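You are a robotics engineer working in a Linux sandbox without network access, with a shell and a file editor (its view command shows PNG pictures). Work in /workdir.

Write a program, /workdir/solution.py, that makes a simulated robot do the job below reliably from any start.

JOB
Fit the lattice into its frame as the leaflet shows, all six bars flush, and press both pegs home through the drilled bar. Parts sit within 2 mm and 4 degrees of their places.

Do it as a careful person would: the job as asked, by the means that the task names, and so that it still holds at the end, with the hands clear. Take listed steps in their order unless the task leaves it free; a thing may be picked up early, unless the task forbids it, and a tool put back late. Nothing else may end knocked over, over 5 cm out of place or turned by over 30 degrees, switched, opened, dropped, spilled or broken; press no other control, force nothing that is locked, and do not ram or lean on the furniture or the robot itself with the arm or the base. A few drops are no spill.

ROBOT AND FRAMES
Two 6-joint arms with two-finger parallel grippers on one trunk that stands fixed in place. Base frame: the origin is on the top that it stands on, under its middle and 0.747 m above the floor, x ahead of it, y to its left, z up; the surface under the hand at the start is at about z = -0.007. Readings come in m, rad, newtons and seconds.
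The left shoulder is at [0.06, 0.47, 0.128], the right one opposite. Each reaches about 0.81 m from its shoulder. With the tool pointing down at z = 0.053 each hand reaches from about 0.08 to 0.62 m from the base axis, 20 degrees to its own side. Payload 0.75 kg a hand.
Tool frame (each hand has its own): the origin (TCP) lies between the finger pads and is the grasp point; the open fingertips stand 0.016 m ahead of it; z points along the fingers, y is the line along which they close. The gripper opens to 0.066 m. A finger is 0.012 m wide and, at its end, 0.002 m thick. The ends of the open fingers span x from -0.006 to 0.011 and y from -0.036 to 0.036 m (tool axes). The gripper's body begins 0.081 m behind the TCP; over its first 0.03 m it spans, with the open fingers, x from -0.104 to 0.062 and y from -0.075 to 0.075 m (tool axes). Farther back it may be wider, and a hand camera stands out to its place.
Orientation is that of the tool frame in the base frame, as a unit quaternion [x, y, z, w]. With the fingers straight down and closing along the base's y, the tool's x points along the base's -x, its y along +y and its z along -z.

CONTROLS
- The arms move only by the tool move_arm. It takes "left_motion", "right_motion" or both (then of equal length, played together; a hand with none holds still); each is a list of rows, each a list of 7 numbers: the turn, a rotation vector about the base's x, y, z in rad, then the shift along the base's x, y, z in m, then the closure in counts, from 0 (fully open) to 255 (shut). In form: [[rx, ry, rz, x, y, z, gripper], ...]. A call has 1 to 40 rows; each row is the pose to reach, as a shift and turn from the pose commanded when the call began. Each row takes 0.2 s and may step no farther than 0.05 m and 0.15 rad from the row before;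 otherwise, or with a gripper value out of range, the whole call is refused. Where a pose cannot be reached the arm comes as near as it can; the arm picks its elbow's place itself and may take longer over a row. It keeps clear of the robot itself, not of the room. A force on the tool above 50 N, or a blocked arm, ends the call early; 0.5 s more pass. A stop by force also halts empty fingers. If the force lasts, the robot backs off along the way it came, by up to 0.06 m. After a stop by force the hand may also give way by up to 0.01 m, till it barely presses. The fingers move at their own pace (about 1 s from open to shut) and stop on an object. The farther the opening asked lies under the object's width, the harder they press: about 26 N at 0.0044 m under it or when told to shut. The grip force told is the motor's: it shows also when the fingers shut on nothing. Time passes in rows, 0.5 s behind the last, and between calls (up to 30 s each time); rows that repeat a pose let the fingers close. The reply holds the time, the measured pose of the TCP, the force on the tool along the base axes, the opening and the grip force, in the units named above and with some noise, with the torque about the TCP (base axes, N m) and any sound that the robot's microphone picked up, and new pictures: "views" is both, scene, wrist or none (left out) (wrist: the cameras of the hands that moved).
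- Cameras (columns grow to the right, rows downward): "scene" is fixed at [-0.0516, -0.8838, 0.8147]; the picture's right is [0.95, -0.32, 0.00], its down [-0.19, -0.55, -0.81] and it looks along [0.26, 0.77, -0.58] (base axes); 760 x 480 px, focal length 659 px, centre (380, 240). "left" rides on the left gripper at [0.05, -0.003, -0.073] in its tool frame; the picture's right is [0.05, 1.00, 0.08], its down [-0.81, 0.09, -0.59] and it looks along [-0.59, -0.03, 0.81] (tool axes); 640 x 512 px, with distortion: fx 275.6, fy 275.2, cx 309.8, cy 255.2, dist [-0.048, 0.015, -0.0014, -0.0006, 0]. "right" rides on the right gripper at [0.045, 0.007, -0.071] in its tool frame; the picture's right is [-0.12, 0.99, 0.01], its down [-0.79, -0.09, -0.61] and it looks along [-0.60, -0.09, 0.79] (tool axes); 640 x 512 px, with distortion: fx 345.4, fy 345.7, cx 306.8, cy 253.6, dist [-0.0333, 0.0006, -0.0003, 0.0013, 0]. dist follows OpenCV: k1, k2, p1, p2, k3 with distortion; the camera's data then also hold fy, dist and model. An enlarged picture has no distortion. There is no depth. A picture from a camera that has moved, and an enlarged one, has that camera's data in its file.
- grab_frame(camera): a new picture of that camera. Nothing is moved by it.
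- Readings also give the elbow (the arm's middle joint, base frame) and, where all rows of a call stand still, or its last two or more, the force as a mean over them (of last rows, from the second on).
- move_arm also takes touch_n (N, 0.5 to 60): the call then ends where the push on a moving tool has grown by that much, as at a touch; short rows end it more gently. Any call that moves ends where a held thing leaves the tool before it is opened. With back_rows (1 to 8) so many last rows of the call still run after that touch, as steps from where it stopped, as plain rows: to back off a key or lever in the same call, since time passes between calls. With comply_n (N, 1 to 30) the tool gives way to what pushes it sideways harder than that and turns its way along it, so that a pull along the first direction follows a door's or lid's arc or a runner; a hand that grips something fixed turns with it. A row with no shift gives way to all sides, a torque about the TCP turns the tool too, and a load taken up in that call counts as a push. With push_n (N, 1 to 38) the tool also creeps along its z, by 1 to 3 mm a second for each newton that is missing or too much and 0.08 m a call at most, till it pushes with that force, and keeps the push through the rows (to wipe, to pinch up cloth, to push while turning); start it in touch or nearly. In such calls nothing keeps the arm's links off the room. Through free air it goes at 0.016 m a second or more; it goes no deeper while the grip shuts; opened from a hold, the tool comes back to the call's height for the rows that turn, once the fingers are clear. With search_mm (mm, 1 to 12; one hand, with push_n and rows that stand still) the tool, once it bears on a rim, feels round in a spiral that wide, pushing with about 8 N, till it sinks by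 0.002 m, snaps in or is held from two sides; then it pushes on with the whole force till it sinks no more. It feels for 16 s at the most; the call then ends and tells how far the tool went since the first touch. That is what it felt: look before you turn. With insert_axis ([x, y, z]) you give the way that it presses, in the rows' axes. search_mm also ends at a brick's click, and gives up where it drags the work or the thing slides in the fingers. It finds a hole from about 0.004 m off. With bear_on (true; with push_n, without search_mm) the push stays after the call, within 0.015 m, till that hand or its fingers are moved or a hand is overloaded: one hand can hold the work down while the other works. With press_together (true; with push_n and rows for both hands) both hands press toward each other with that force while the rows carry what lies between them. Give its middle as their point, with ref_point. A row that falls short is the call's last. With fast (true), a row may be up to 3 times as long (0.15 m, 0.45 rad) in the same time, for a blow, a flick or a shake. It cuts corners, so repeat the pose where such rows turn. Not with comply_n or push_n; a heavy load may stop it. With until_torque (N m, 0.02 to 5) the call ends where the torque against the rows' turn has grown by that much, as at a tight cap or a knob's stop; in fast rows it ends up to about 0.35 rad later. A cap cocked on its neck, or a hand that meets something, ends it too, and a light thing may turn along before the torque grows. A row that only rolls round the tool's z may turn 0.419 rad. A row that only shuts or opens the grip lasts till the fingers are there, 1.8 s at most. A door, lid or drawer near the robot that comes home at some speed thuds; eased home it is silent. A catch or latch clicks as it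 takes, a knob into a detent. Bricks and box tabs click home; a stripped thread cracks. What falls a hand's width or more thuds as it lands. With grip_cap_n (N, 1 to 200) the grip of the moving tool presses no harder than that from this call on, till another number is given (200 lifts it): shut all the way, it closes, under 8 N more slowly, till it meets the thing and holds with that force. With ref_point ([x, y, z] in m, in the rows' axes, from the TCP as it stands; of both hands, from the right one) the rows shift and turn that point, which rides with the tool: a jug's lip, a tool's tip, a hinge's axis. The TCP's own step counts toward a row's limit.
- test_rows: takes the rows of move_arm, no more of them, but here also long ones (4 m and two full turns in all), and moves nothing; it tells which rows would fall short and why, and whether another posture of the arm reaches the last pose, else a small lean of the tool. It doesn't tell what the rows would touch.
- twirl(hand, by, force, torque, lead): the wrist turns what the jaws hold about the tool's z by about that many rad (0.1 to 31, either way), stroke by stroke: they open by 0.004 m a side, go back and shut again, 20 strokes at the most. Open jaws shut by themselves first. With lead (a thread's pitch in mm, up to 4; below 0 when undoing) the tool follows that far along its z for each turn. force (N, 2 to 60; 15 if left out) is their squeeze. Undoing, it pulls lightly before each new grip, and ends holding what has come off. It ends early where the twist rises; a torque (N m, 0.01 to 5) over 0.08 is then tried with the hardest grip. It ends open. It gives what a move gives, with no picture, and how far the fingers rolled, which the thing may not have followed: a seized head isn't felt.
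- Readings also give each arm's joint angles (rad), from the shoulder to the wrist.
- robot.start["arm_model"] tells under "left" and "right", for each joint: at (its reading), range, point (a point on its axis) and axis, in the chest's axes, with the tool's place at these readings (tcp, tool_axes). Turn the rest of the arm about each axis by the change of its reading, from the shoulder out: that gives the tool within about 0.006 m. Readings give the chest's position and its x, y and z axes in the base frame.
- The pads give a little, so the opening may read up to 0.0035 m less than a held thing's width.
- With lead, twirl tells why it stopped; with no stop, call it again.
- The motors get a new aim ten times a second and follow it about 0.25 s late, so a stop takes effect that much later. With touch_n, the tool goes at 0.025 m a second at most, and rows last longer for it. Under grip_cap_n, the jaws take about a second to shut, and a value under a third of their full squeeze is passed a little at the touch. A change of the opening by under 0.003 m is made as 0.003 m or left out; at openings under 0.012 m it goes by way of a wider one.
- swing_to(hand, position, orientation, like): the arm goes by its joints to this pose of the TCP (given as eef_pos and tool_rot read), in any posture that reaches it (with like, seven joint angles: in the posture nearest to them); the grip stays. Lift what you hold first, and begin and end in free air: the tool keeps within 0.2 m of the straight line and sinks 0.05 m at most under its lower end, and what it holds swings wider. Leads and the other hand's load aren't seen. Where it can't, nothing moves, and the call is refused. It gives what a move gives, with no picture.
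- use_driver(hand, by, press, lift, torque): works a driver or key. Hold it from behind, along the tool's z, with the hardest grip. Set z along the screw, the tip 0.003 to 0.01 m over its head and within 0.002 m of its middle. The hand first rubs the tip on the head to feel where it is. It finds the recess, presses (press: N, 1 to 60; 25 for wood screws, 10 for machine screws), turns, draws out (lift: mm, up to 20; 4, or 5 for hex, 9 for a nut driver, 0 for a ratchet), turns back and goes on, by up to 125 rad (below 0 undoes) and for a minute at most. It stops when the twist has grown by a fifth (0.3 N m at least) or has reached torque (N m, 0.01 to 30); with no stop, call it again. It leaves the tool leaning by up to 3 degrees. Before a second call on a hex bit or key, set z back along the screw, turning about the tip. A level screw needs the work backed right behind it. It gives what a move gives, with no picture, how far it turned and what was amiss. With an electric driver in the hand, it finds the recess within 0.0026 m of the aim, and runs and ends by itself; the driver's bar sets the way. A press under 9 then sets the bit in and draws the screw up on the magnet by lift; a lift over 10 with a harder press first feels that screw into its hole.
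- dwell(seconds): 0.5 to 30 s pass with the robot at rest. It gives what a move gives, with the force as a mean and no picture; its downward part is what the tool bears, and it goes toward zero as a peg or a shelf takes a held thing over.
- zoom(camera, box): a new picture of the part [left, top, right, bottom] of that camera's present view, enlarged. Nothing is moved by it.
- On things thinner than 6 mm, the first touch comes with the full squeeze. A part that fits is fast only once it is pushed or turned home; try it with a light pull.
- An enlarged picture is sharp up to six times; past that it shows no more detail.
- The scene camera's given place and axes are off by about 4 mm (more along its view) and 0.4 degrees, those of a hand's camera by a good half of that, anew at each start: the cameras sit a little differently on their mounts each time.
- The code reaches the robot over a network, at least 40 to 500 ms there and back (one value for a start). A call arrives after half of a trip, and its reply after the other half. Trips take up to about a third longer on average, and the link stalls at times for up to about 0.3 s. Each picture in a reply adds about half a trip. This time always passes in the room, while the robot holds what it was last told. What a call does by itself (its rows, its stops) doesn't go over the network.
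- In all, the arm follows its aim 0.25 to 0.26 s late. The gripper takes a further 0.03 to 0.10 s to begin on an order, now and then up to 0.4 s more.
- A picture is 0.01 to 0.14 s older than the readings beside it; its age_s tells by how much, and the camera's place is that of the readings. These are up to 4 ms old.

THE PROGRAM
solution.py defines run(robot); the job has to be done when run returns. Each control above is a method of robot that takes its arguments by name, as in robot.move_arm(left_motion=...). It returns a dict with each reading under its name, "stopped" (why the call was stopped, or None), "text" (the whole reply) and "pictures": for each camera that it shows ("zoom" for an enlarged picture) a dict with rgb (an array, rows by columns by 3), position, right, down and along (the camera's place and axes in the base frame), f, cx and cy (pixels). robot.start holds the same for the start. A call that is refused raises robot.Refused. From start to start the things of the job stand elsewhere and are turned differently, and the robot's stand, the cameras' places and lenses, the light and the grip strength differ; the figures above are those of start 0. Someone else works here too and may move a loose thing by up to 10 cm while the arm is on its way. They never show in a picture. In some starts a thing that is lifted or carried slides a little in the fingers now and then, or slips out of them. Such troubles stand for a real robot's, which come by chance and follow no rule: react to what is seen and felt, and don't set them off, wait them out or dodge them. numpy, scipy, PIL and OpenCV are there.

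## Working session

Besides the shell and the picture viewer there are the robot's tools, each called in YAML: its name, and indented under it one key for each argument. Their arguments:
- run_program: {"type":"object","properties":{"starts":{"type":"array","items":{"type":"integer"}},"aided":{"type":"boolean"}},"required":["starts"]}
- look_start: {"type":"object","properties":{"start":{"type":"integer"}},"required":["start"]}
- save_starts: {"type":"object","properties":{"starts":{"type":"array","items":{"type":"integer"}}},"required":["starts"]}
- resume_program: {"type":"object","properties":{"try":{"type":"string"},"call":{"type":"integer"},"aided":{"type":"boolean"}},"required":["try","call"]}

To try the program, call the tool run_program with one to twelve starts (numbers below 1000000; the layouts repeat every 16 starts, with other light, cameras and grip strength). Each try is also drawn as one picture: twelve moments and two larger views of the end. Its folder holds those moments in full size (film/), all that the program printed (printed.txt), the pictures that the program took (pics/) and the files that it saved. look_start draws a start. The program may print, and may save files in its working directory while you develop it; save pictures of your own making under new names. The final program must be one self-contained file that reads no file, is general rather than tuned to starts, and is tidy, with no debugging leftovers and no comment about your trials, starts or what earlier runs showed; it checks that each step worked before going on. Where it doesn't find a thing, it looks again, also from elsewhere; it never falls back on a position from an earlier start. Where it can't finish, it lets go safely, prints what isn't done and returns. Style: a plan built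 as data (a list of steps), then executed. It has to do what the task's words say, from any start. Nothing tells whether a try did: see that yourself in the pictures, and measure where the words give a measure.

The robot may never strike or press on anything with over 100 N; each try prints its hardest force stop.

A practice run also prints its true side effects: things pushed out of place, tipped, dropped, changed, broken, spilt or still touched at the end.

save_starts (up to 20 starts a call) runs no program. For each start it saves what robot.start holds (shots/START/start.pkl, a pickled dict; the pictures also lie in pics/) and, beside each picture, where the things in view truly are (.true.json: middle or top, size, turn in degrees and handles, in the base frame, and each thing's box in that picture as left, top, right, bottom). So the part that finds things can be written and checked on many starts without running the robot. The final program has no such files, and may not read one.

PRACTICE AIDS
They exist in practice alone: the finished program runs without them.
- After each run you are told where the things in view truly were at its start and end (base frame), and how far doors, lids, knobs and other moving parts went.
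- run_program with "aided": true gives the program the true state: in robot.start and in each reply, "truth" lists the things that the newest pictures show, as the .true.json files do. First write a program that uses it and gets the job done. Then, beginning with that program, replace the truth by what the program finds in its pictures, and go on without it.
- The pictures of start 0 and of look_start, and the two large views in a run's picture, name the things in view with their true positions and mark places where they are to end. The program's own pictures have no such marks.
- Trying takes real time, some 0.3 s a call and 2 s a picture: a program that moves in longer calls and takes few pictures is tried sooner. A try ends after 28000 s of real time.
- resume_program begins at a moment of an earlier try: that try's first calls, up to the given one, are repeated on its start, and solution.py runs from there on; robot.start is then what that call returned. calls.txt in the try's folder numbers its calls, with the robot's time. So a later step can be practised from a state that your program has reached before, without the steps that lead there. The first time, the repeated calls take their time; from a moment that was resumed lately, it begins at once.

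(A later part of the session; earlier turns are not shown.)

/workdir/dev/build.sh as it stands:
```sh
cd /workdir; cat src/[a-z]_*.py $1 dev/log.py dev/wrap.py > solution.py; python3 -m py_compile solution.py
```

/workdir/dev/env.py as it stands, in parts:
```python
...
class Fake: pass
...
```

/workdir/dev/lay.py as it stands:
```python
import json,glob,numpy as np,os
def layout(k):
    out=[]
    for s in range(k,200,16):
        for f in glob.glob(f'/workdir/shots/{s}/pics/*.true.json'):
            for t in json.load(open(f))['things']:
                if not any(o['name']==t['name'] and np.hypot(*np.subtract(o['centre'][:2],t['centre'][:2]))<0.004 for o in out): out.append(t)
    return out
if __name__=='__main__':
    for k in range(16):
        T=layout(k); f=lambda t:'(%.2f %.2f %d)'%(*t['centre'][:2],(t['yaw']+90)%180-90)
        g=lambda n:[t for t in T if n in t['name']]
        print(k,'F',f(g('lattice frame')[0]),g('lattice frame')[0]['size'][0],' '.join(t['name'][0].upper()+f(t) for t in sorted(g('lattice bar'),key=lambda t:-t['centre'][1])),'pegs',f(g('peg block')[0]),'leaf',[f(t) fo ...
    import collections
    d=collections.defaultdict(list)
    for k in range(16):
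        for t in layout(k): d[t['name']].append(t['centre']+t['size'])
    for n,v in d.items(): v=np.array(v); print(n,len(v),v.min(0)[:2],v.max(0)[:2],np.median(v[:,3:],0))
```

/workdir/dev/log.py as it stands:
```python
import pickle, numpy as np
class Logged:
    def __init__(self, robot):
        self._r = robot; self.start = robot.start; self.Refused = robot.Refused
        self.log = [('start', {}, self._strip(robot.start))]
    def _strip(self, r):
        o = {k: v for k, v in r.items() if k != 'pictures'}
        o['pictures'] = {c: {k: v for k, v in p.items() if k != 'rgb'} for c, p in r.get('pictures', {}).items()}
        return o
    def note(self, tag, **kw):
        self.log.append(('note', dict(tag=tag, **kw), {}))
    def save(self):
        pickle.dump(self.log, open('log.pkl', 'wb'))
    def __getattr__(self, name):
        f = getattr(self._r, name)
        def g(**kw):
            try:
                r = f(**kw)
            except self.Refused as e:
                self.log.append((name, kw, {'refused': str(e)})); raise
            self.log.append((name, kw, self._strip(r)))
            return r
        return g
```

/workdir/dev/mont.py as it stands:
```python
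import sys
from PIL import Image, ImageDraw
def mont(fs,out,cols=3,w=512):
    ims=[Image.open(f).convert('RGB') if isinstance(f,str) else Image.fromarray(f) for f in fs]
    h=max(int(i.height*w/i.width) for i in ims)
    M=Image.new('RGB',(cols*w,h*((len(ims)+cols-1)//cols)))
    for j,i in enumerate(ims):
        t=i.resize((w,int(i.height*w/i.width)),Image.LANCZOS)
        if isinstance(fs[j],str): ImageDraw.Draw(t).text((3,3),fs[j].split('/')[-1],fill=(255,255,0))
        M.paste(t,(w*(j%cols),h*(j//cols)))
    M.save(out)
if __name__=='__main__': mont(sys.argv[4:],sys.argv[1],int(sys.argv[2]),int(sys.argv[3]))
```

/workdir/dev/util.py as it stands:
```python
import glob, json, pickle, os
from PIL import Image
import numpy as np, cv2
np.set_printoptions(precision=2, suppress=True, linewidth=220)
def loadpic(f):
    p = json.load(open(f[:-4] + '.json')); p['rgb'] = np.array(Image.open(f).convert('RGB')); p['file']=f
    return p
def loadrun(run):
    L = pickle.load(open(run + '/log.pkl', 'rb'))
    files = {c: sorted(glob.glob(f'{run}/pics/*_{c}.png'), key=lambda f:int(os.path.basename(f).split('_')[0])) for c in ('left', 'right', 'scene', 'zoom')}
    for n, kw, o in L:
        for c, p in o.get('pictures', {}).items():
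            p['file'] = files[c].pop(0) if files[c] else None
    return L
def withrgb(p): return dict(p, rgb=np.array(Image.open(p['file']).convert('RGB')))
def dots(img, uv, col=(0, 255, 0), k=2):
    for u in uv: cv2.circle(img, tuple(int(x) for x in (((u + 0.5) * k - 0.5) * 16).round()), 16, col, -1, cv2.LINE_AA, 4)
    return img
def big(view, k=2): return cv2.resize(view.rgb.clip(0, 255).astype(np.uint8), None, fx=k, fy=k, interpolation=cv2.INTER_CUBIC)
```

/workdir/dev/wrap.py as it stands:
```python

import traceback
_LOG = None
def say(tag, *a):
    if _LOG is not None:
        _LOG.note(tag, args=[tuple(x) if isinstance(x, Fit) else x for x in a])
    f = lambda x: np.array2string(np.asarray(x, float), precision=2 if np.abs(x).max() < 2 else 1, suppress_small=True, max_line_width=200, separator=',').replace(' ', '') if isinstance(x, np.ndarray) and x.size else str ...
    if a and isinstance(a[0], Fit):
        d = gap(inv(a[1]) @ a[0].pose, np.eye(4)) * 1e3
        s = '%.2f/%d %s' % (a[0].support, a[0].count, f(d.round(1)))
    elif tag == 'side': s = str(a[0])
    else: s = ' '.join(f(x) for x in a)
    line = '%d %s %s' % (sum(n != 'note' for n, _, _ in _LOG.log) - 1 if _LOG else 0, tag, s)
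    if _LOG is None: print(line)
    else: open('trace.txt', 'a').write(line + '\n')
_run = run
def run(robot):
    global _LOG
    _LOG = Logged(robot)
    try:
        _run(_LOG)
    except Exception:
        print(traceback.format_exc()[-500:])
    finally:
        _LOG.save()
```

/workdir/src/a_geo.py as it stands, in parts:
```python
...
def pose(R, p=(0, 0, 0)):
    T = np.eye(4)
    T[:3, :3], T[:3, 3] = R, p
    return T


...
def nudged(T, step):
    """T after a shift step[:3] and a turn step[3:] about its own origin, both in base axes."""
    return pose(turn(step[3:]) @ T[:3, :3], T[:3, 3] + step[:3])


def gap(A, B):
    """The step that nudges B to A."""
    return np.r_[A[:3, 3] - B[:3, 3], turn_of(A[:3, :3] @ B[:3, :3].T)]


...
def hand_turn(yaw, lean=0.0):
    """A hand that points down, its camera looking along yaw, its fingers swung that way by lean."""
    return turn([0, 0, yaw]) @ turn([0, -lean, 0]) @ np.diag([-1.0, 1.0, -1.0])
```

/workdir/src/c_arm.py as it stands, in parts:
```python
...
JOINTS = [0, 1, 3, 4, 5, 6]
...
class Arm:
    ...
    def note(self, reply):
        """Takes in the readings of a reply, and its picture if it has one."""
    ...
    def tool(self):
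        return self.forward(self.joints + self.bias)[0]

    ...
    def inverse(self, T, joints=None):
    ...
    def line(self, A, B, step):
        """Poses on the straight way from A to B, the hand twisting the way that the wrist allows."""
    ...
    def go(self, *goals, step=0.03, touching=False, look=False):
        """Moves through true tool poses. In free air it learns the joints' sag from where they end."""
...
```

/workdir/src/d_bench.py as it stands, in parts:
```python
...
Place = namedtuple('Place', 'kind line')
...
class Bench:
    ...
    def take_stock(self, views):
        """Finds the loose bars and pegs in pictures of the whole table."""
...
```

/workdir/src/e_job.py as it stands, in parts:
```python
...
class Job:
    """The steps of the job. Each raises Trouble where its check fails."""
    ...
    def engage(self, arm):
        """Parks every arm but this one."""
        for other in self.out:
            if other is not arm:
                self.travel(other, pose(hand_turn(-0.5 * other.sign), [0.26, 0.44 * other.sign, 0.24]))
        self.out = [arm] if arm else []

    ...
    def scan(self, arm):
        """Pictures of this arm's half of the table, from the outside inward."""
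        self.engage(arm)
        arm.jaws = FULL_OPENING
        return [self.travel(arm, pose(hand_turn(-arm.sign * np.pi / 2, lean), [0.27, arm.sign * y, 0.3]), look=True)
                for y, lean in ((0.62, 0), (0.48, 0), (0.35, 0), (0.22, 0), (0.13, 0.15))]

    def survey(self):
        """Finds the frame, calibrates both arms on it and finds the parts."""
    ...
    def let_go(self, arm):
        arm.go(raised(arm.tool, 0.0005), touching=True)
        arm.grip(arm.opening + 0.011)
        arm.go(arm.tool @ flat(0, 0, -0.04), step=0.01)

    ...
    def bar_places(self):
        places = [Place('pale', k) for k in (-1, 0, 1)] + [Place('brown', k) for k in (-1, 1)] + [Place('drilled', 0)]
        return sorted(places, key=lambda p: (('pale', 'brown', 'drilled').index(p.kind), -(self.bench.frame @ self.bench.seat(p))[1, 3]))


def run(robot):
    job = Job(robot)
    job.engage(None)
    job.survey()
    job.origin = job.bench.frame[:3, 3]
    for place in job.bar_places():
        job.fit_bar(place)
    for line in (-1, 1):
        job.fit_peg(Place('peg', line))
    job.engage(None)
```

```bash
cd /workdir && grep -v -E ' (bar|grasp) ' runs/011_start7/trace.txt | tail -n +12
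```

```text
21 plan left 0.22 0.0 [22.3,8.6]
29 held 0.84/128 [0.4,-0.4,0.2,0.1,2.,2.3]
29 frame 0.95/132 [-0.5,0.3,0.6,-0.9,0.3,1.1]
31 over 1 [0.2,-0.9,1.2,-2.9,0.8,-3.4]
35 held 0.94/141 [-0.1,-0.,-0.1,0.2,13.,-0.7]
35 ends [0.41,0.42]
39 frame 0.96/451 [-3.1,-4.9,-0.5,-0.8,0.2,-4.2]
39 CHECK 0.96/195 [0.,-0.1,-0.1,0.,2.8,0.1]
39 plan left 0.17 0.0 [6.4,8.4]
46 held 0.81/126 [0.7,-0.7,0.4,0.1,2.1,-11.3]
46 frame 0.92/280 [-0.6,0.5,0.2,0.2,-0.9,0.8]
48 over -1 [-0.9,0.3,-0.2,2.3,-4.1,1.7]
52 held 0.96/143 [-0.1,0.1,0.1,0.1,4.1,2.2]
52 ends [0.74,0.59]
56 frame 0.94/561 [-1.,4.5,-0.5,2.1,1.2,7.1]
56 CHECK 0.97/161 [0.3,-0.1,-0.5,-0.,-3.4,0.3]
56 plan right 0.15 0.0 [3.9,8.9]
64 held 0.82/139 [-0.,-0.4,-0.1,0.,1.3,-3.8]
64 frame 0.92/232 [0.6,1.8,-0.,2.8,1.2,1.3]
66 over 1 [-0.6,-1.5,-1.4,-3.8,4.,-0.9]
70 held 0.91/155 [-0.1,0.1,0.,-0.,8.1,1.]
70 ends [0.62,0.47]
74 frame 0.91/797 [1.9,-3.5,0.2,-2.3,-3.9,4.8]
74 CHECK 0.82/175 [-0.,0.1,0.1,-0.2,-6.6,-0.5]
74 plan left 0.54 0.0 [3.3,-80.8]
82 held 0.92/108 [-0.,-0.5,1.,0.,-0.8,-3.6]
82 frame 0.94/401 [0.3,-0.3,0.7,-3.,-0.8,0.3]
84 over -1 [-0.4,0.6,-0.,-2.6,0.1,-4.1]
88 held 0.99/103 [-0.,0.1,-0.4,-0.,11.,2.1]
88 ends [-0.97,0.24]
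92 frame 0.94/595 [2.6,-2.6,-0.6,1.2,0.3,1.6]
92 CHECK 1.00/117 [-0.2,-0.1,-0.2,0.3,-0.,-0.2]
92 plan right 0.7 0.0 [5.7,99.4]
```

```bash
cd /workdir && python3 - <<'E'
s=open('src/e_job.py').read()
a=s.index('def run(robot)')
s=s[:a].rstrip()+'''

    def recover(self):
        for arm in self.out:
            if arm.jaws == 0:
                self.let_go(arm)
        self.bench.take_stock([view for arm in self.arms for view in self.scan(arm)])


def run(robot):
    job = Job(robot)
    job.engage(None)
    job.survey()
    job.origin = job.bench.frame[:3, 3]
    for step, place in [(job.fit_bar, p) for p in job.bar_places()] + [(job.fit_peg, Place('peg', k)) for k in (-1, 1)]:
        for _ in range(2):
            try:
                step(place)
                break
            except Trouble as trouble:
                say('TROUBLE', trouble)
                job.recover()
        else:
            break
    job.engage(None)
'''
open('src/e_job.py','w').write(s)
E
sed -i 's/\[-500:\]/[-300:]/' dev/wrap.py; sh dev/build.sh
```

```text
(no output)
```

run_program:
  starts: [7]

```text
start 7: the program crashed; ended at 523 s after 216 calls; force stops 0; side effects: none; picture: runs/012_start7/film.png
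truly, at the start (base frame, m): lattice frame middle [0.317, 0.042, 0.007], turned -82.0 degrees; pale lattice bar middle [0.356, 0.414, 0.007], turned 22.0 degrees; pale lattice bar middle [0.301, 0.257, 0.007], turned 6.0 degrees; pale lattice bar middle [0.295, -0.219, 0.007], turned -176.0 degrees; brown lattice bar middle [0.32, -0.118, 0.007], turned 5.0 degrees; drilled lattice bar middle [0.346, -0.176, 0.007], turned -3.0 degrees; brown lattice bar middle [0.297, 0.219, 0.007], turned -177.0 degrees; dark peg middle [0.145, 0.344, 0.024], turned -48.0 degrees; dark peg middle [0.187, 0.341, 0.024], turned 171.0 degrees; guide bar middle [0.507, -0.47, 0.003], turned -86.0 degrees; brass spacer middle [0.375, -0.306, 0.006], turned -113.0 degrees; short rail blank middle [0.262, -0.575, 0.006], turned -51.0 degrees; drill jig leaflet middle [0.668, -0.511, 0.132], turned -83.0 degrees; peg block middle [0.166, 0.343, 0.006], turned -4.0 degrees; bush block middle [0.412, -0.768, 0.005], turned 7.0 degrees
truly, at the end (base frame, m): lattice frame middle [0.324, 0.032, 0.007], turned -82.0 degrees; pale lattice bar middle [0.316, 0.088, 0.007], turned 8.0 degrees; pale lattice bar middle [0.324, 0.032, 0.007], turned 8.0 degrees; pale lattice bar middle [0.331, -0.024, 0.007], turned -172.0 degrees; brown lattice bar middle [0.267, 0.025, 0.007], turned 98.0 degrees; drilled lattice bar middle [0.324, 0.032, 0.007], turned 98.0 degrees; brown lattice bar middle [0.38, 0.04, 0.007], turned 98.0 degrees; dark peg middle [0.145, 0.344, 0.024], turned -49.0 degrees; dark peg middle [0.303, -0.051, -0.001], turned 58.0 degrees; brass spacer middle [0.285, -0.376, 0.006], turned -67.0 degrees; short rail blank middle [0.262, -0.575, 0.006], turned -51.0 degrees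; peg block middle [0.166, 0.342, 0.006], turned -5.0 degrees; brass spacer middle [0.375, -0.306, 0.006], turned -113.0 degrees; trial dowel middle [0.135, 0.656, 0.025], turned -82.0 degrees; guide bar middle [0.507, -0.47, 0.003], turned -86.0 degrees; trial dowel middle [0.13, 0.695, 0.025], turned -82.0 degrees
Traceback (most recent call last):
  File "solution.py", line 1042, in run
    _LOG.save()
    ~~~~~~~~~^^
  File "solution.py", line 1007, in save
    pickle.dump(self.log, open('log.pkl', 'wb'))
    ~~~~~~~~~~~^^^^^^^^^^^^^^^^^^^^^^^^^^^^^^^^^
_pickle.PicklingError: Can't pickle <class '<run_path>.Trouble'>: import of module '<run_path>' failed
```

```bash
cd /workdir && grep -v -E ' (bar|grasp) ' runs/012_start7/trace.txt | tail -n +36
```

```text
74 over 1 [0.3,-2.5,-3.4,-10.1,4.5,0.9]
78 held 0.91/153 [-0.1,-0.,0.,0.,3.4,-0.5]
78 ends [1.32,0.74]
82 frame 0.92/1159 [-0.2,-2.9,1.,-0.2,-2.9,3.3]
82 CHECK 0.83/124 [-0.,0.2,-0.5,-0.1,0.4,-0.5]
82 plan left 0.55 0.0 [3.3,-82.1]
90 held 0.94/111 [0.,-0.2,1.,0.,0.4,3.6]
90 frame 0.92/395 [0.8,-0.5,0.9,-2.3,1.,-0.5]
92 over 1 [0.1,-0.1,-1.5,-2.8,-3.9,2.4]
96 held 0.97/98 [-0.,0.,-0.1,-0.,3.6,-0.7]
96 ends [-0.84,-0.8]
100 frame 0.96/635 [-3.1,-0.2,-0.9,1.2,1.4,-0.9]
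100 CHECK 1.00/95 [0.1,-0.1,-0.8,0.,-6.2,0.1]
100 plan right 0.67 0.0 [5.7,97.8]
108 held 0.56/75 [-0.4,-0.3,1.1,0.,-9.4,8.2]
108 frame 0.80/303 [0.3,1.,-0.1,1.3,-4.4,3.4]
110 over -1 [0.8,0.,2.5,6.,0.7,3.8]
113 held 0.89/118 [-1.6,0.1,1.2,-0.,18.1,-2.3]
113 ends [12.,10.8]
115 held 0.60/79 [-0.8,-0.1,-0.5,0.,-7.4,0.7]
115 frame 0.74/166 [1.1,-1.2,0.,-0.5,-0.9,-2.6]
117 over 1 [-0.2,0.1,-1.2,-2.4,0.5,2.7]
120 held 0.94/124 [-1.5,-0.,0.7,-0.,17.4,-5.3]
120 ends [11.8,11.4]
122 held 0.60/78 [0.6,-0.1,-0.5,0.,-2.4,-0.6]
122 frame 0.84/284 [0.,0.1,-0.2,-0.4,0.6,-2.3]
124 over -1 [1.5,-0.,3.1,11.3,-3.3,1.1]
128 held 0.97/101 [0.6,0.,-1.1,0.,-0.5,5.]
128 ends [-2.6,-0.7]
132 frame 0.93/687 [-4.7,-1.3,-0.1,-0.9,2.6,1.1]
132 CHECK 1.00/100 [-0.,-0.1,-1.1,0.1,-11.2,-0.3]
132 plan right 1.01 8.0 [-2.5,97.7]
139 held 0.69/91 [0.3,-0.2,1.1,0.,9.4,6.3]
139 frame 0.95/245 [-0.6,0.5,-0.5,0.7,0.9,2.1]
141 over 1 [0.,0.3,-1.7,-2.3,0.2,-0.9]
145 held 0.97/105 [1.1,-0.2,-0.8,0.,13.8,-4.6]
145 ends [-0.65,-1.43]
149 frame 0.91/1398 [1.4,-0.6,0.6,0.4,-0.6,-5.8]
149 CHECK 0.94/135 [0.4,-0.2,-0.3,0.1,-1.2,-0.2]
149 plan left 0.75 18.0 [-15.1,-62.7]
151 block 0.92/69 [1.2,0.3,-0.7,-0.2,0.1,-1.6]
151 peg 0.89/24 [0.1,0.1,0.1,0.4,0.9,0.]
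152 block 0.92/60 [-1.,0.,1.2,-0.1,0.4,-2.4]
152 peg 0.96/26 [0.1,-0.,0.2,0.2,0.9,-0.]
158 held 0.96/24 [0.3,-0.3,0.4,-0.1,2.7,-0.]
158 frame 1.00/143 [1.7,-0.6,-0.3,-2.5,1.2,1.3]
159 held 0.74/17 [-0.3,0.,0.1,0.,0.4,-0.]
159 frame 0.98/162 [0.3,-0.2,0.1,1.1,0.9,-0.5]
160 over [1.4,0.4,27.,-0.2,1.7,2.4]
161 over [0.5,1.6,26.5,5.6,7.5,2.1]
162 sunk 0.004 [2.9,-0.2,24.8,-6.1,-4.2,1.4] [3.2,-5.2,2.3]
163 sunk 0.004 [3.,-0.5,23.3,-6.8,-8.4,3.5] [0.8,-0.4,2.4]
164 sunk 0.006 [3.6,-1.8,23.1,-16.8,-9.6,1.7] [0.,1.7,7.1]
165 sunk 0.008 [3.6,-1.8,23.,-20.5,-12.,1.6] [4.7,-7.7,8.7]
166 sunk 0.012 [3.7,-2.,23.,-21.9,-13.5,3.4] [-3.9,8.3,7.5]
167 sunk 0.016 [4.5,-3.8,22.9,-29.5,-18.4,2.4] [-2.7,6.2,11.1]
168 sunk 0.02 [5.3,-5.7,22.6,-43.2,-22.,0.5] [1.6,-1.5,14.]
169 sunk 0.025 [5.6,-6.6,22.8,-46.2,-27.5,-1.8] [-3.1,6.,14.5]
170 sunk 0.03 [7.1,-9.2,22.5,-61.5,-32.4,-0.1] [-4.,8.2,17.]
171 sunk 0.035 [7.5,-10.2,22.4,-64.8,-37.7,-0.8] [-2.9,6.3,18.6]
176 frame 0.94/1494 [-8.5,-1.,0.9,-0.7,-0.7,6.5]
176 plan left 0.18 10.0 [-25.8,-51.9]
177 block 0.98/90 [1.,-0.6,-1.,1.3,-3.9,-5.4]
177 peg 0.85/23 [0.4,0.4,0.3,-0.9,2.7,0.]
178 block 0.96/75 [0.,0.3,0.,0.5,-2.6,2.6]
178 peg 0.96/26 [0.4,0.3,0.3,0.2,2.6,0.]
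181 TROUBLE the grip on the peg part is 0 mm wide
195 pale []
195 brown [0.87,0.83,0.72,0.71,0.64]
195 block [1.69,0.86,0.74,0.79,0.71,0.77]
195 pegs [0.85,0.33]
195 plan left 0.18 10.0 [-25.7,-51.9]
197 block 0.99/91 [1.2,-0.2,-0.7,1.3,-3.6,-2.7]
197 peg 0.85/23 [0.2,0.,0.1,-0.1,1.5,0.]
198 block 0.96/79 [0.,-0.,0.2,0.8,-3.9,3.5]
198 peg 0.96/26 [0.2,0.1,0.2,0.8,1.6,0.]
201 TROUBLE the grip on the peg part is 0 mm wide
215 pale []
215 brown [0.91,0.83,0.75,0.73,0.71]
215 block [1.65,0.87,0.79,0.72,0.76,0.8]
215 pegs [0.78,0.37]
```

```bash
cd /workdir && sed -i 's/args=\[tuple(x) if isinstance(x, Fit) else x for x in a\]/args=[tuple(x) if isinstance(x, tuple) else str(x) if isinstance(x, Exception) else x for x in a]/' dev/wrap.py; grep -E 'grasp|TROU' runs/012_start7/trace.txt; ls runs/012_start7/pics/*.png | tail -32 | xargs -n1 basename | tr '\n' ' '; sed -n 150,185p runs/012_start7/calls.txt | cut -c1-150
```

```text
26 grasp [0.7,-0.4,0.6,-0.9,-4.1,-2.6]
43 grasp [0.84,0.31,0.48,0.19,-1.97,0.69]
61 grasp [0.7,-0.7,0.2,-3.3,0.3,0.6]
87 grasp [-0.5,-0.7,0.4,-4.5,-5.1,0.1]
105 grasp [-0.3,-1.,-0.9,-4.7,5.3,1.9]
136 grasp [0.7,-1.,-1.2,-4.8,-4.1,0.5]
154 grasp [-0.4,0.3,0.,-2.9,-0.8,12.1]
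180 grasp [-2.1,0.4,13.8,-3.3,-2.6,-0.2]
181 TROUBLE the grip on the peg part is 0 mm wide
200 grasp [-6.,6.7,24.1,20.9,9.6,-4.8]
201 TROUBLE the grip on the peg part is 0 mm wide
178_right.png 182_right.png 184_left.png 185_left.png 192_left.png 193_left.png 207_left.png 211_left.png 213_left.png 214_left.png 221_left.png 222_left.png 223_left.png 225_left.png 226_left.png 228_right.png 229_right.png 230_right.png 231_right.png 232_right.png 235_left.png 236_left.png 243_left.png 244_left.png 245_left.png 246_left.png 247_left.png 250_right.png 251_right.png 252_right.png 253_right.png 254_right.png 150 378.6 s move_arm
151 380.9 s move_arm
152 383.2 s move_arm
153 384.4 s move_arm
154 385.9 s move_arm
155 387.2 s move_arm
156 389.4 s move_arm
157 395.1 s move_arm
158 396.6 s move_arm
159 398.5 s move_arm
160 399.6 s move_arm
161 400.5 s move_arm
162 401.6 s move_arm
163 402.7 s move_arm
164 404.0 s move_arm
165 405.3 s move_arm
166 407.0 s move_arm
167 408.9 s move_arm
168 411.0 s move_arm
169 413.4 s move_arm
170 416.3 s move_arm
171 419.6 s move_arm
172 420.7 s move_arm
173 421.7 s move_arm
174 423.0 s move_arm
175 424.7 s move_arm
176 427.2 s move_arm
177 431.1 s move_arm
178 432.9 s move_arm
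179 434.8 s move_arm
180 435.9 s move_arm
181 437.3 s move_arm
182 438.2 s move_arm
183 440.4 s move_arm
184 442.1 s move_arm
185 445.7 s move_arm
```

```bash
cd /workdir && ls runs/012_start7 runs/012_start7/film; p=runs/012_start7/pics; python3 dev/mont.py v/m.png 3 600 $p/185_left.png $p/192_left.png $p/193_left.png $p/207_left.png $p/213_left.png $p/214_left.png
```

```text
runs/012_start7:
calls.txt
film
film.png
log.pkl
pics
printed.txt
solution.py
trace.txt

runs/012_start7/film:
00_0s.png
01_34s.png
02_55s.png
03_94s.png
04_119s.png
05_149s.png
06_191s.png
07_227s.png
08_294s.png
09_364s.png
10_427s.png
11_523s.png
```

View /workdir/v/m.png

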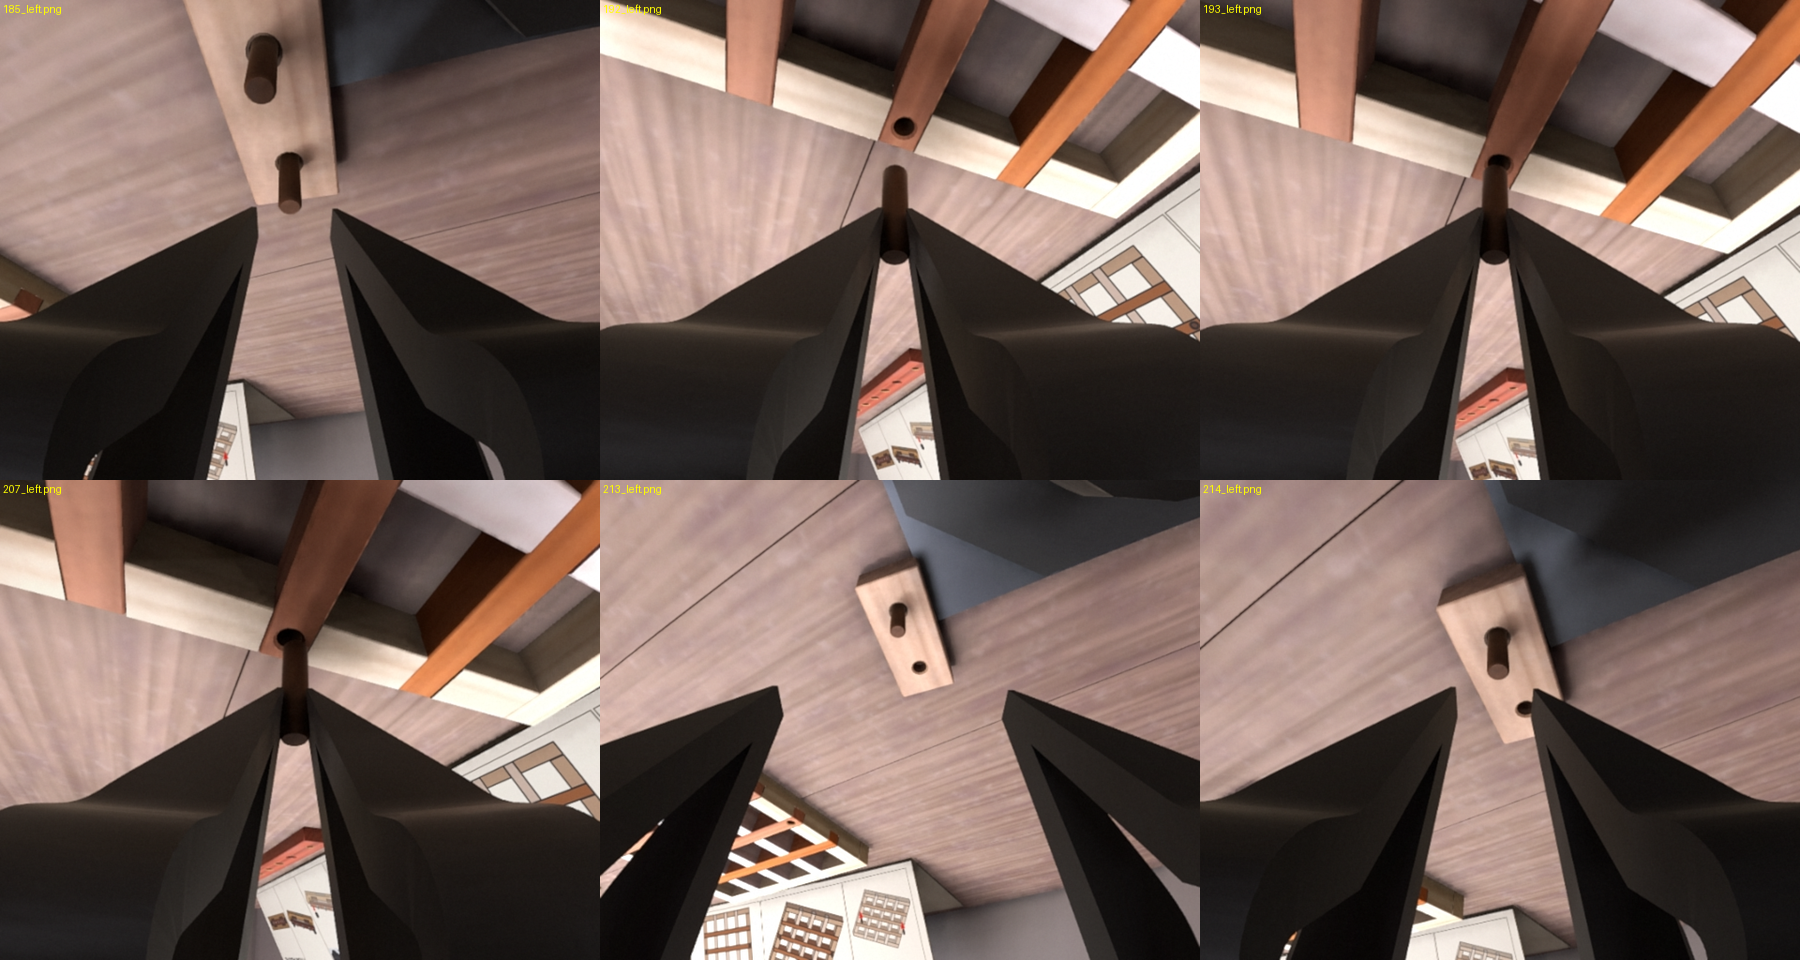

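```bash
cd /workdir && cat > dev/t8.py <<'E'
from env import *
def moves(run):
    Lg=loadrun(run); r=Fake(); r.start=dict(Lg[0][2]); r.start['pictures']={c:withrgb(p) for c,p in r.start['pictures'].items()}
    job=Job(r); out={}
    for a in job.arms:
        R=[]; k=0
        for n,kw,o in Lg[1:]:
            k+=n!='note'
            if n=='move_arm' and a.name+'_motion' in kw and not o['stopped']:
                q0=a.joints; q=a.inverse(a.command,a.joints); A=[q]
                for row in kw[a.name+'_motion']:
                    C=nudged(a.command,np.roll(row[:6],3)); q=a.inverse(C,q); A.append(q)
                a.command=C; a.note(dict(o,pictures={c:dict(p,rgb=np.zeros((9,9,3))) for c,p in o['pictures'].items()}))
                R.append(dict(k=k,q0=q0,q=a.joints,aims=np.array(A),z=a.tool[2,3],pic=bool(o['pictures']),raw=np.array(o[a.name+'_joint angles'])[JOINTS]))
        out[a.name]=R
    return job,out
if __name__=='__main__':
    job,out=moves(sys.argv[1])
    im=np.full((900,1800,3),255,np.uint8)
    for i,(n,R) in enumerate(out.items()):
        for j in range(6):
            x0,y0=900*i,150*j+75; sc=3000 if j not in(1,2) else 1500
            lag=np.array([r['q'][j]-r['aims'][-1,j] for r in R]); m=np.median(lag)
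            for g in np.arange(-0.02,0.021,0.005): cv2.line(im,(x0,int(y0-g*sc)),(x0+880,int(y0-g*sc)),(225,225,225))
            for t,r in enumerate(R):
                d=np.diff(r['aims'][:,j]); d=d[np.abs(d)>1e-5]; v=d[-1] if len(d) else 0; mv=r['q'][j]-r['q0'][j]
                col=(150,150,150) if abs(mv)<0.001 else (255,0,0) if v>0 else (0,0,255)
                cv2.circle(im,(x0+int(t*870/len(R))+5,int(y0-(lag[t]-m)*sc)),int(2+min(abs(v),0.06)*70),col,1 if r['pic'] else -1)
    Image.fromarray(im).save('v/m.png')
E
python3 dev/t8.py runs/010_start7; python3 dev/lay.py | head -16 | sed 's/.*pegs//' | cut -c1-20 | tr '\n' ' '
```

```text
 (0.21 0.37 -14) lea  (0.40 0.34 13) leaf  (0.23 0.36 6) leaf   (0.32 0.33 22) leaf  (0.12 0.31 2) leaf   (0.30 0.27 10) leaf  (0.32 0.47 4) leaf   (0.17 0.34 -4) leaf  (0.47 0.22 -12) lea  (0.35 0.44 26) leaf  (0.42 0.33 1) leaf   (0.09 0.30 -13) lea  (0.25 0.35 -19) lea  (0.32 0.24 -33) lea  (0.29 0.38 -4) leaf  (0.37 0.32 40) leaf 
```

View /workdir/v/m.png

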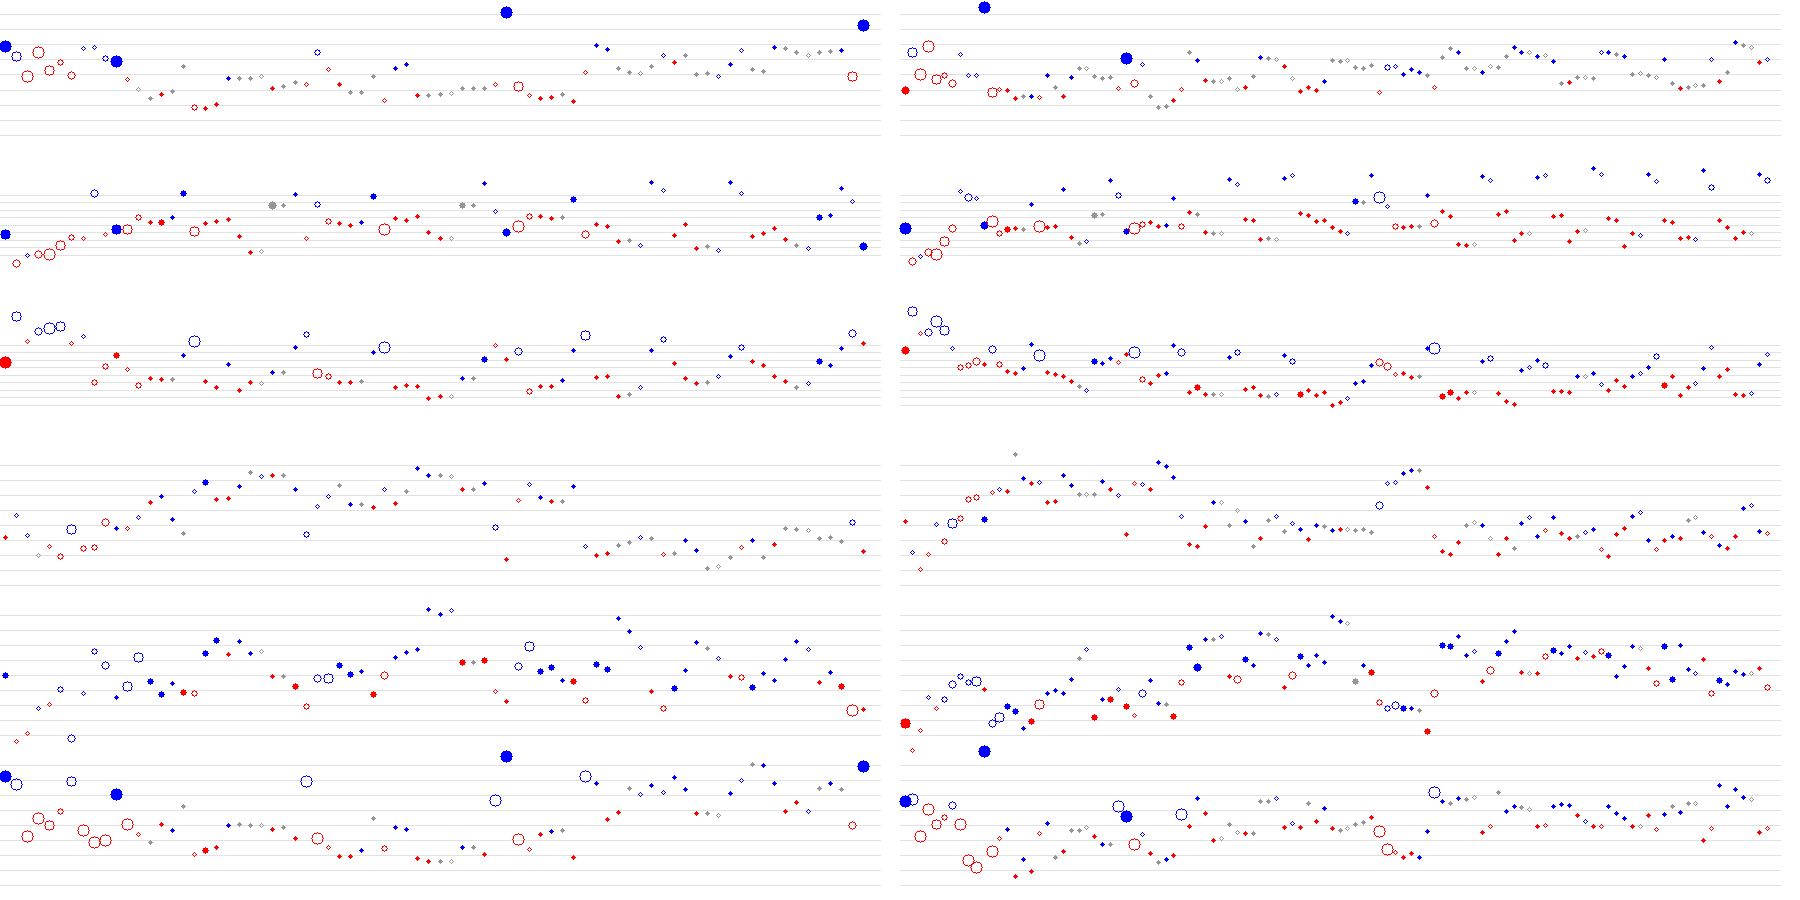

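```bash
cd /workdir && cat > dev/exp7.py <<'E'
def run(robot):
    import re
    job=Job(robot); arm=job.arms[0]
    arm.go(pose(hand_turn(-1),[0.2,0.28,0.15]))
    first=True
    for bearing in (-1.0,-1.45):
      for lean in (-10,0,10,20,30):
        line=[]
        for twist in (0,30,60,90,120,150,-60,-90,-120):
            ds=np.arange(0.24,0.105,-0.01)
            P=[pose(hand_turn(bearing+np.radians(twist),np.radians(lean)),[0.06+d*np.cos(bearing),0.47+d*np.sin(bearing),0.046]) for d in ds]
            r=robot.test_rows(left_motion=[np.roll(gap(T,arm.command),3).tolist()+[170.] for T in P])
            say('T',bearing,lean,twist,{k:v for k,v in r.items()} if first else r['text']); first=False
E
sh dev/build.sh dev/exp7.py
```

```text
(no output)
```

run_program:
  starts: [7]
  aided: true

```text
start 7: the program ran to its end; ended at 18 s after 91 calls; force stops 0; side effects: none; picture: runs/013_start7/film.png
truly, at the start (base frame, m): lattice frame middle [0.317, 0.042, 0.007], turned -82.0 degrees; pale lattice bar middle [0.356, 0.414, 0.007], turned 22.0 degrees; pale lattice bar middle [0.301, 0.257, 0.007], turned 6.0 degrees; pale lattice bar middle [0.295, -0.219, 0.007], turned -176.0 degrees; brown lattice bar middle [0.32, -0.118, 0.007], turned 5.0 degrees; drilled lattice bar middle [0.346, -0.176, 0.007], turned -3.0 degrees; brown lattice bar middle [0.297, 0.219, 0.007], turned -177.0 degrees; dark peg middle [0.145, 0.344, 0.024], turned -48.0 degrees; dark peg middle [0.187, 0.341, 0.024], turned 171.0 degrees; guide bar middle [0.507, -0.47, 0.003], turned -86.0 degrees; brass spacer middle [0.375, -0.306, 0.006], turned -113.0 degrees; short rail blank middle [0.262, -0.575, 0.006], turned -51.0 degrees; drill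 jig leaflet middle [0.668, -0.511, 0.132], turned -83.0 degrees; peg block middle [0.166, 0.343, 0.006], turned -4.0 degrees; bush block middle [0.412, -0.768, 0.005], turned 7.0 degrees
truly, at the end (base frame, m): lattice frame middle [0.317, 0.042, 0.007], turned -82.0 degrees; pale lattice bar middle [0.356, 0.414, 0.007], turned 22.0 degrees; pale lattice bar middle [0.301, 0.257, 0.007], turned 6.0 degrees; pale lattice bar middle [0.295, -0.219, 0.007], turned -176.0 degrees; brown lattice bar middle [0.32, -0.118, 0.007], turned 5.0 degrees; drilled lattice bar middle [0.346, -0.176, 0.007], turned -3.0 degrees; brown lattice bar middle [0.297, 0.219, 0.007], turned -177.0 degrees; dark peg middle [0.145, 0.344, 0.024], turned -48.0 degrees; dark peg middle [0.187, 0.341, 0.024], turned 171.0 degrees; peg block middle [0.166, 0.343, 0.006], turned -4.0 degrees; guide bar middle [0.507, -0.47, 0.003], turned -86.0 degrees; brass spacer middle [0.375, -0.306, 0.006], turned -113.0 degrees; short rail blank middle [0.262, -0.575, 0.006], turned -51.0 degrees; drill jig leaflet middle [0.668, -0.511, 0.132], turned -83.0 degrees; bush block middle [0.412, -0.768, 0.005], turned 7.0 degrees; dowel block middle [0.095, 0.67, 0.007], turned 8.0 degrees
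```

```bash
cd /workdir && sed -n '1p;19p;22p;37p' runs/013_start7/trace.txt | cut -c1-900
```

```text
2 T -1.0 -10 0 {'stopped': None, 'text': "left hand would fall short: row 13, 14 (row 13: the arm would meet the robot's body; short by 0.004 m and 0.0 rad; no clear posture reaches the last pose from here)", 'left hand would fall short': "row 13, 14 (row 13: the arm would meet the robot's body; short by 0.004 m and 0.0 rad; no clear posture reaches the last pose from here)", 'truth': [{'name': 'lattice frame', 'centre': [0.317, 0.042, 0.007], 'size': [0.248, 0.248, 0.024], 'yaw': -82.0, 'tilt': 0, 'foot_top_z': [-0.005, 0.019]}, {'name': 'pale lattice bar', 'centre': [0.356, 0.414, 0.007], 'size': [0.248, 0.016, 0.024], 'yaw': 22.0, 'tilt': 0, 'foot_top_z': [-0.005, 0.019]}, {'name': 'pale lattice bar', 'centre': [0.301, 0.257, 0.007], 'size': [0.248, 0.016, 0.024], 'yaw': 6.0, 'tilt': 0, 'foot_top_z': [-0.005, 0.019]}, {'name': 'pale lattice bar', 'centre': [0.295, -0.219, 0.007], 'siz
20 T -1.0 10 0 left hand would fall short: row 11, 12, 13, 14 (row 11: the arm would meet the robot's body; short by 0.005 m and 0.0 rad; no clear posture reaches the last pose from here)
23 T -1.0 10 90 left hand would fall short: row 9, 10, 11, 12, 13, 14 (row 9: the arm would meet the robot's body; short by 0.012 m and 0.0 rad; no clear posture reaches the last pose from here)
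38 T -1.0 30 0 left hand would fall short: row 5, 6, 7, 8, 9, 10, 11, 12, 13, 14 (row 5: the arm would meet the robot's body; short by 0.008 m and 0.0 rad; no clear posture reaches the last pose from here)
```

```bash
cd /workdir && python3 - <<'E'
import re
o=[]
for i,l in enumerate(open('runs/013_start7/trace.txt')):
    w=l.split(); m=re.search(r'\(row (\d+): ([^;]*)',l)
    if i%9==0: print('\n',w[2],w[3].rjust(3),end=': ')
    print('%d%s'%(25-int(m[1]),'' if 'body' in m[2] else '*') if m else '--',end='  ')
E
```

```text
 -1.0 -10: 12  14  16  16  17  15  15  16  17  
 -1.0   0: 12  15  17  16  16  14  16  16  17  
 -1.0  10: 14  16  17  16  16  13  17  16  16  
 -1.0  20: 15  17  17  16  15  12  18  16  16  
 -1.0  30: 20  18  18  16  14  12  18  16  16  
 -1.45 -10: 11  13  15  16  17  16  16  16  17  
 -1.45   0: 12  14  16  16  16  15  16  16  16  
 -1.45  10: 13  15  17  16  16  14  17  16  15  
 -1.45  20: 14  16  17  16  15  13  17  16  15  
 -1.45  30: 19  18  18  16  15  13  17  16  14  
```

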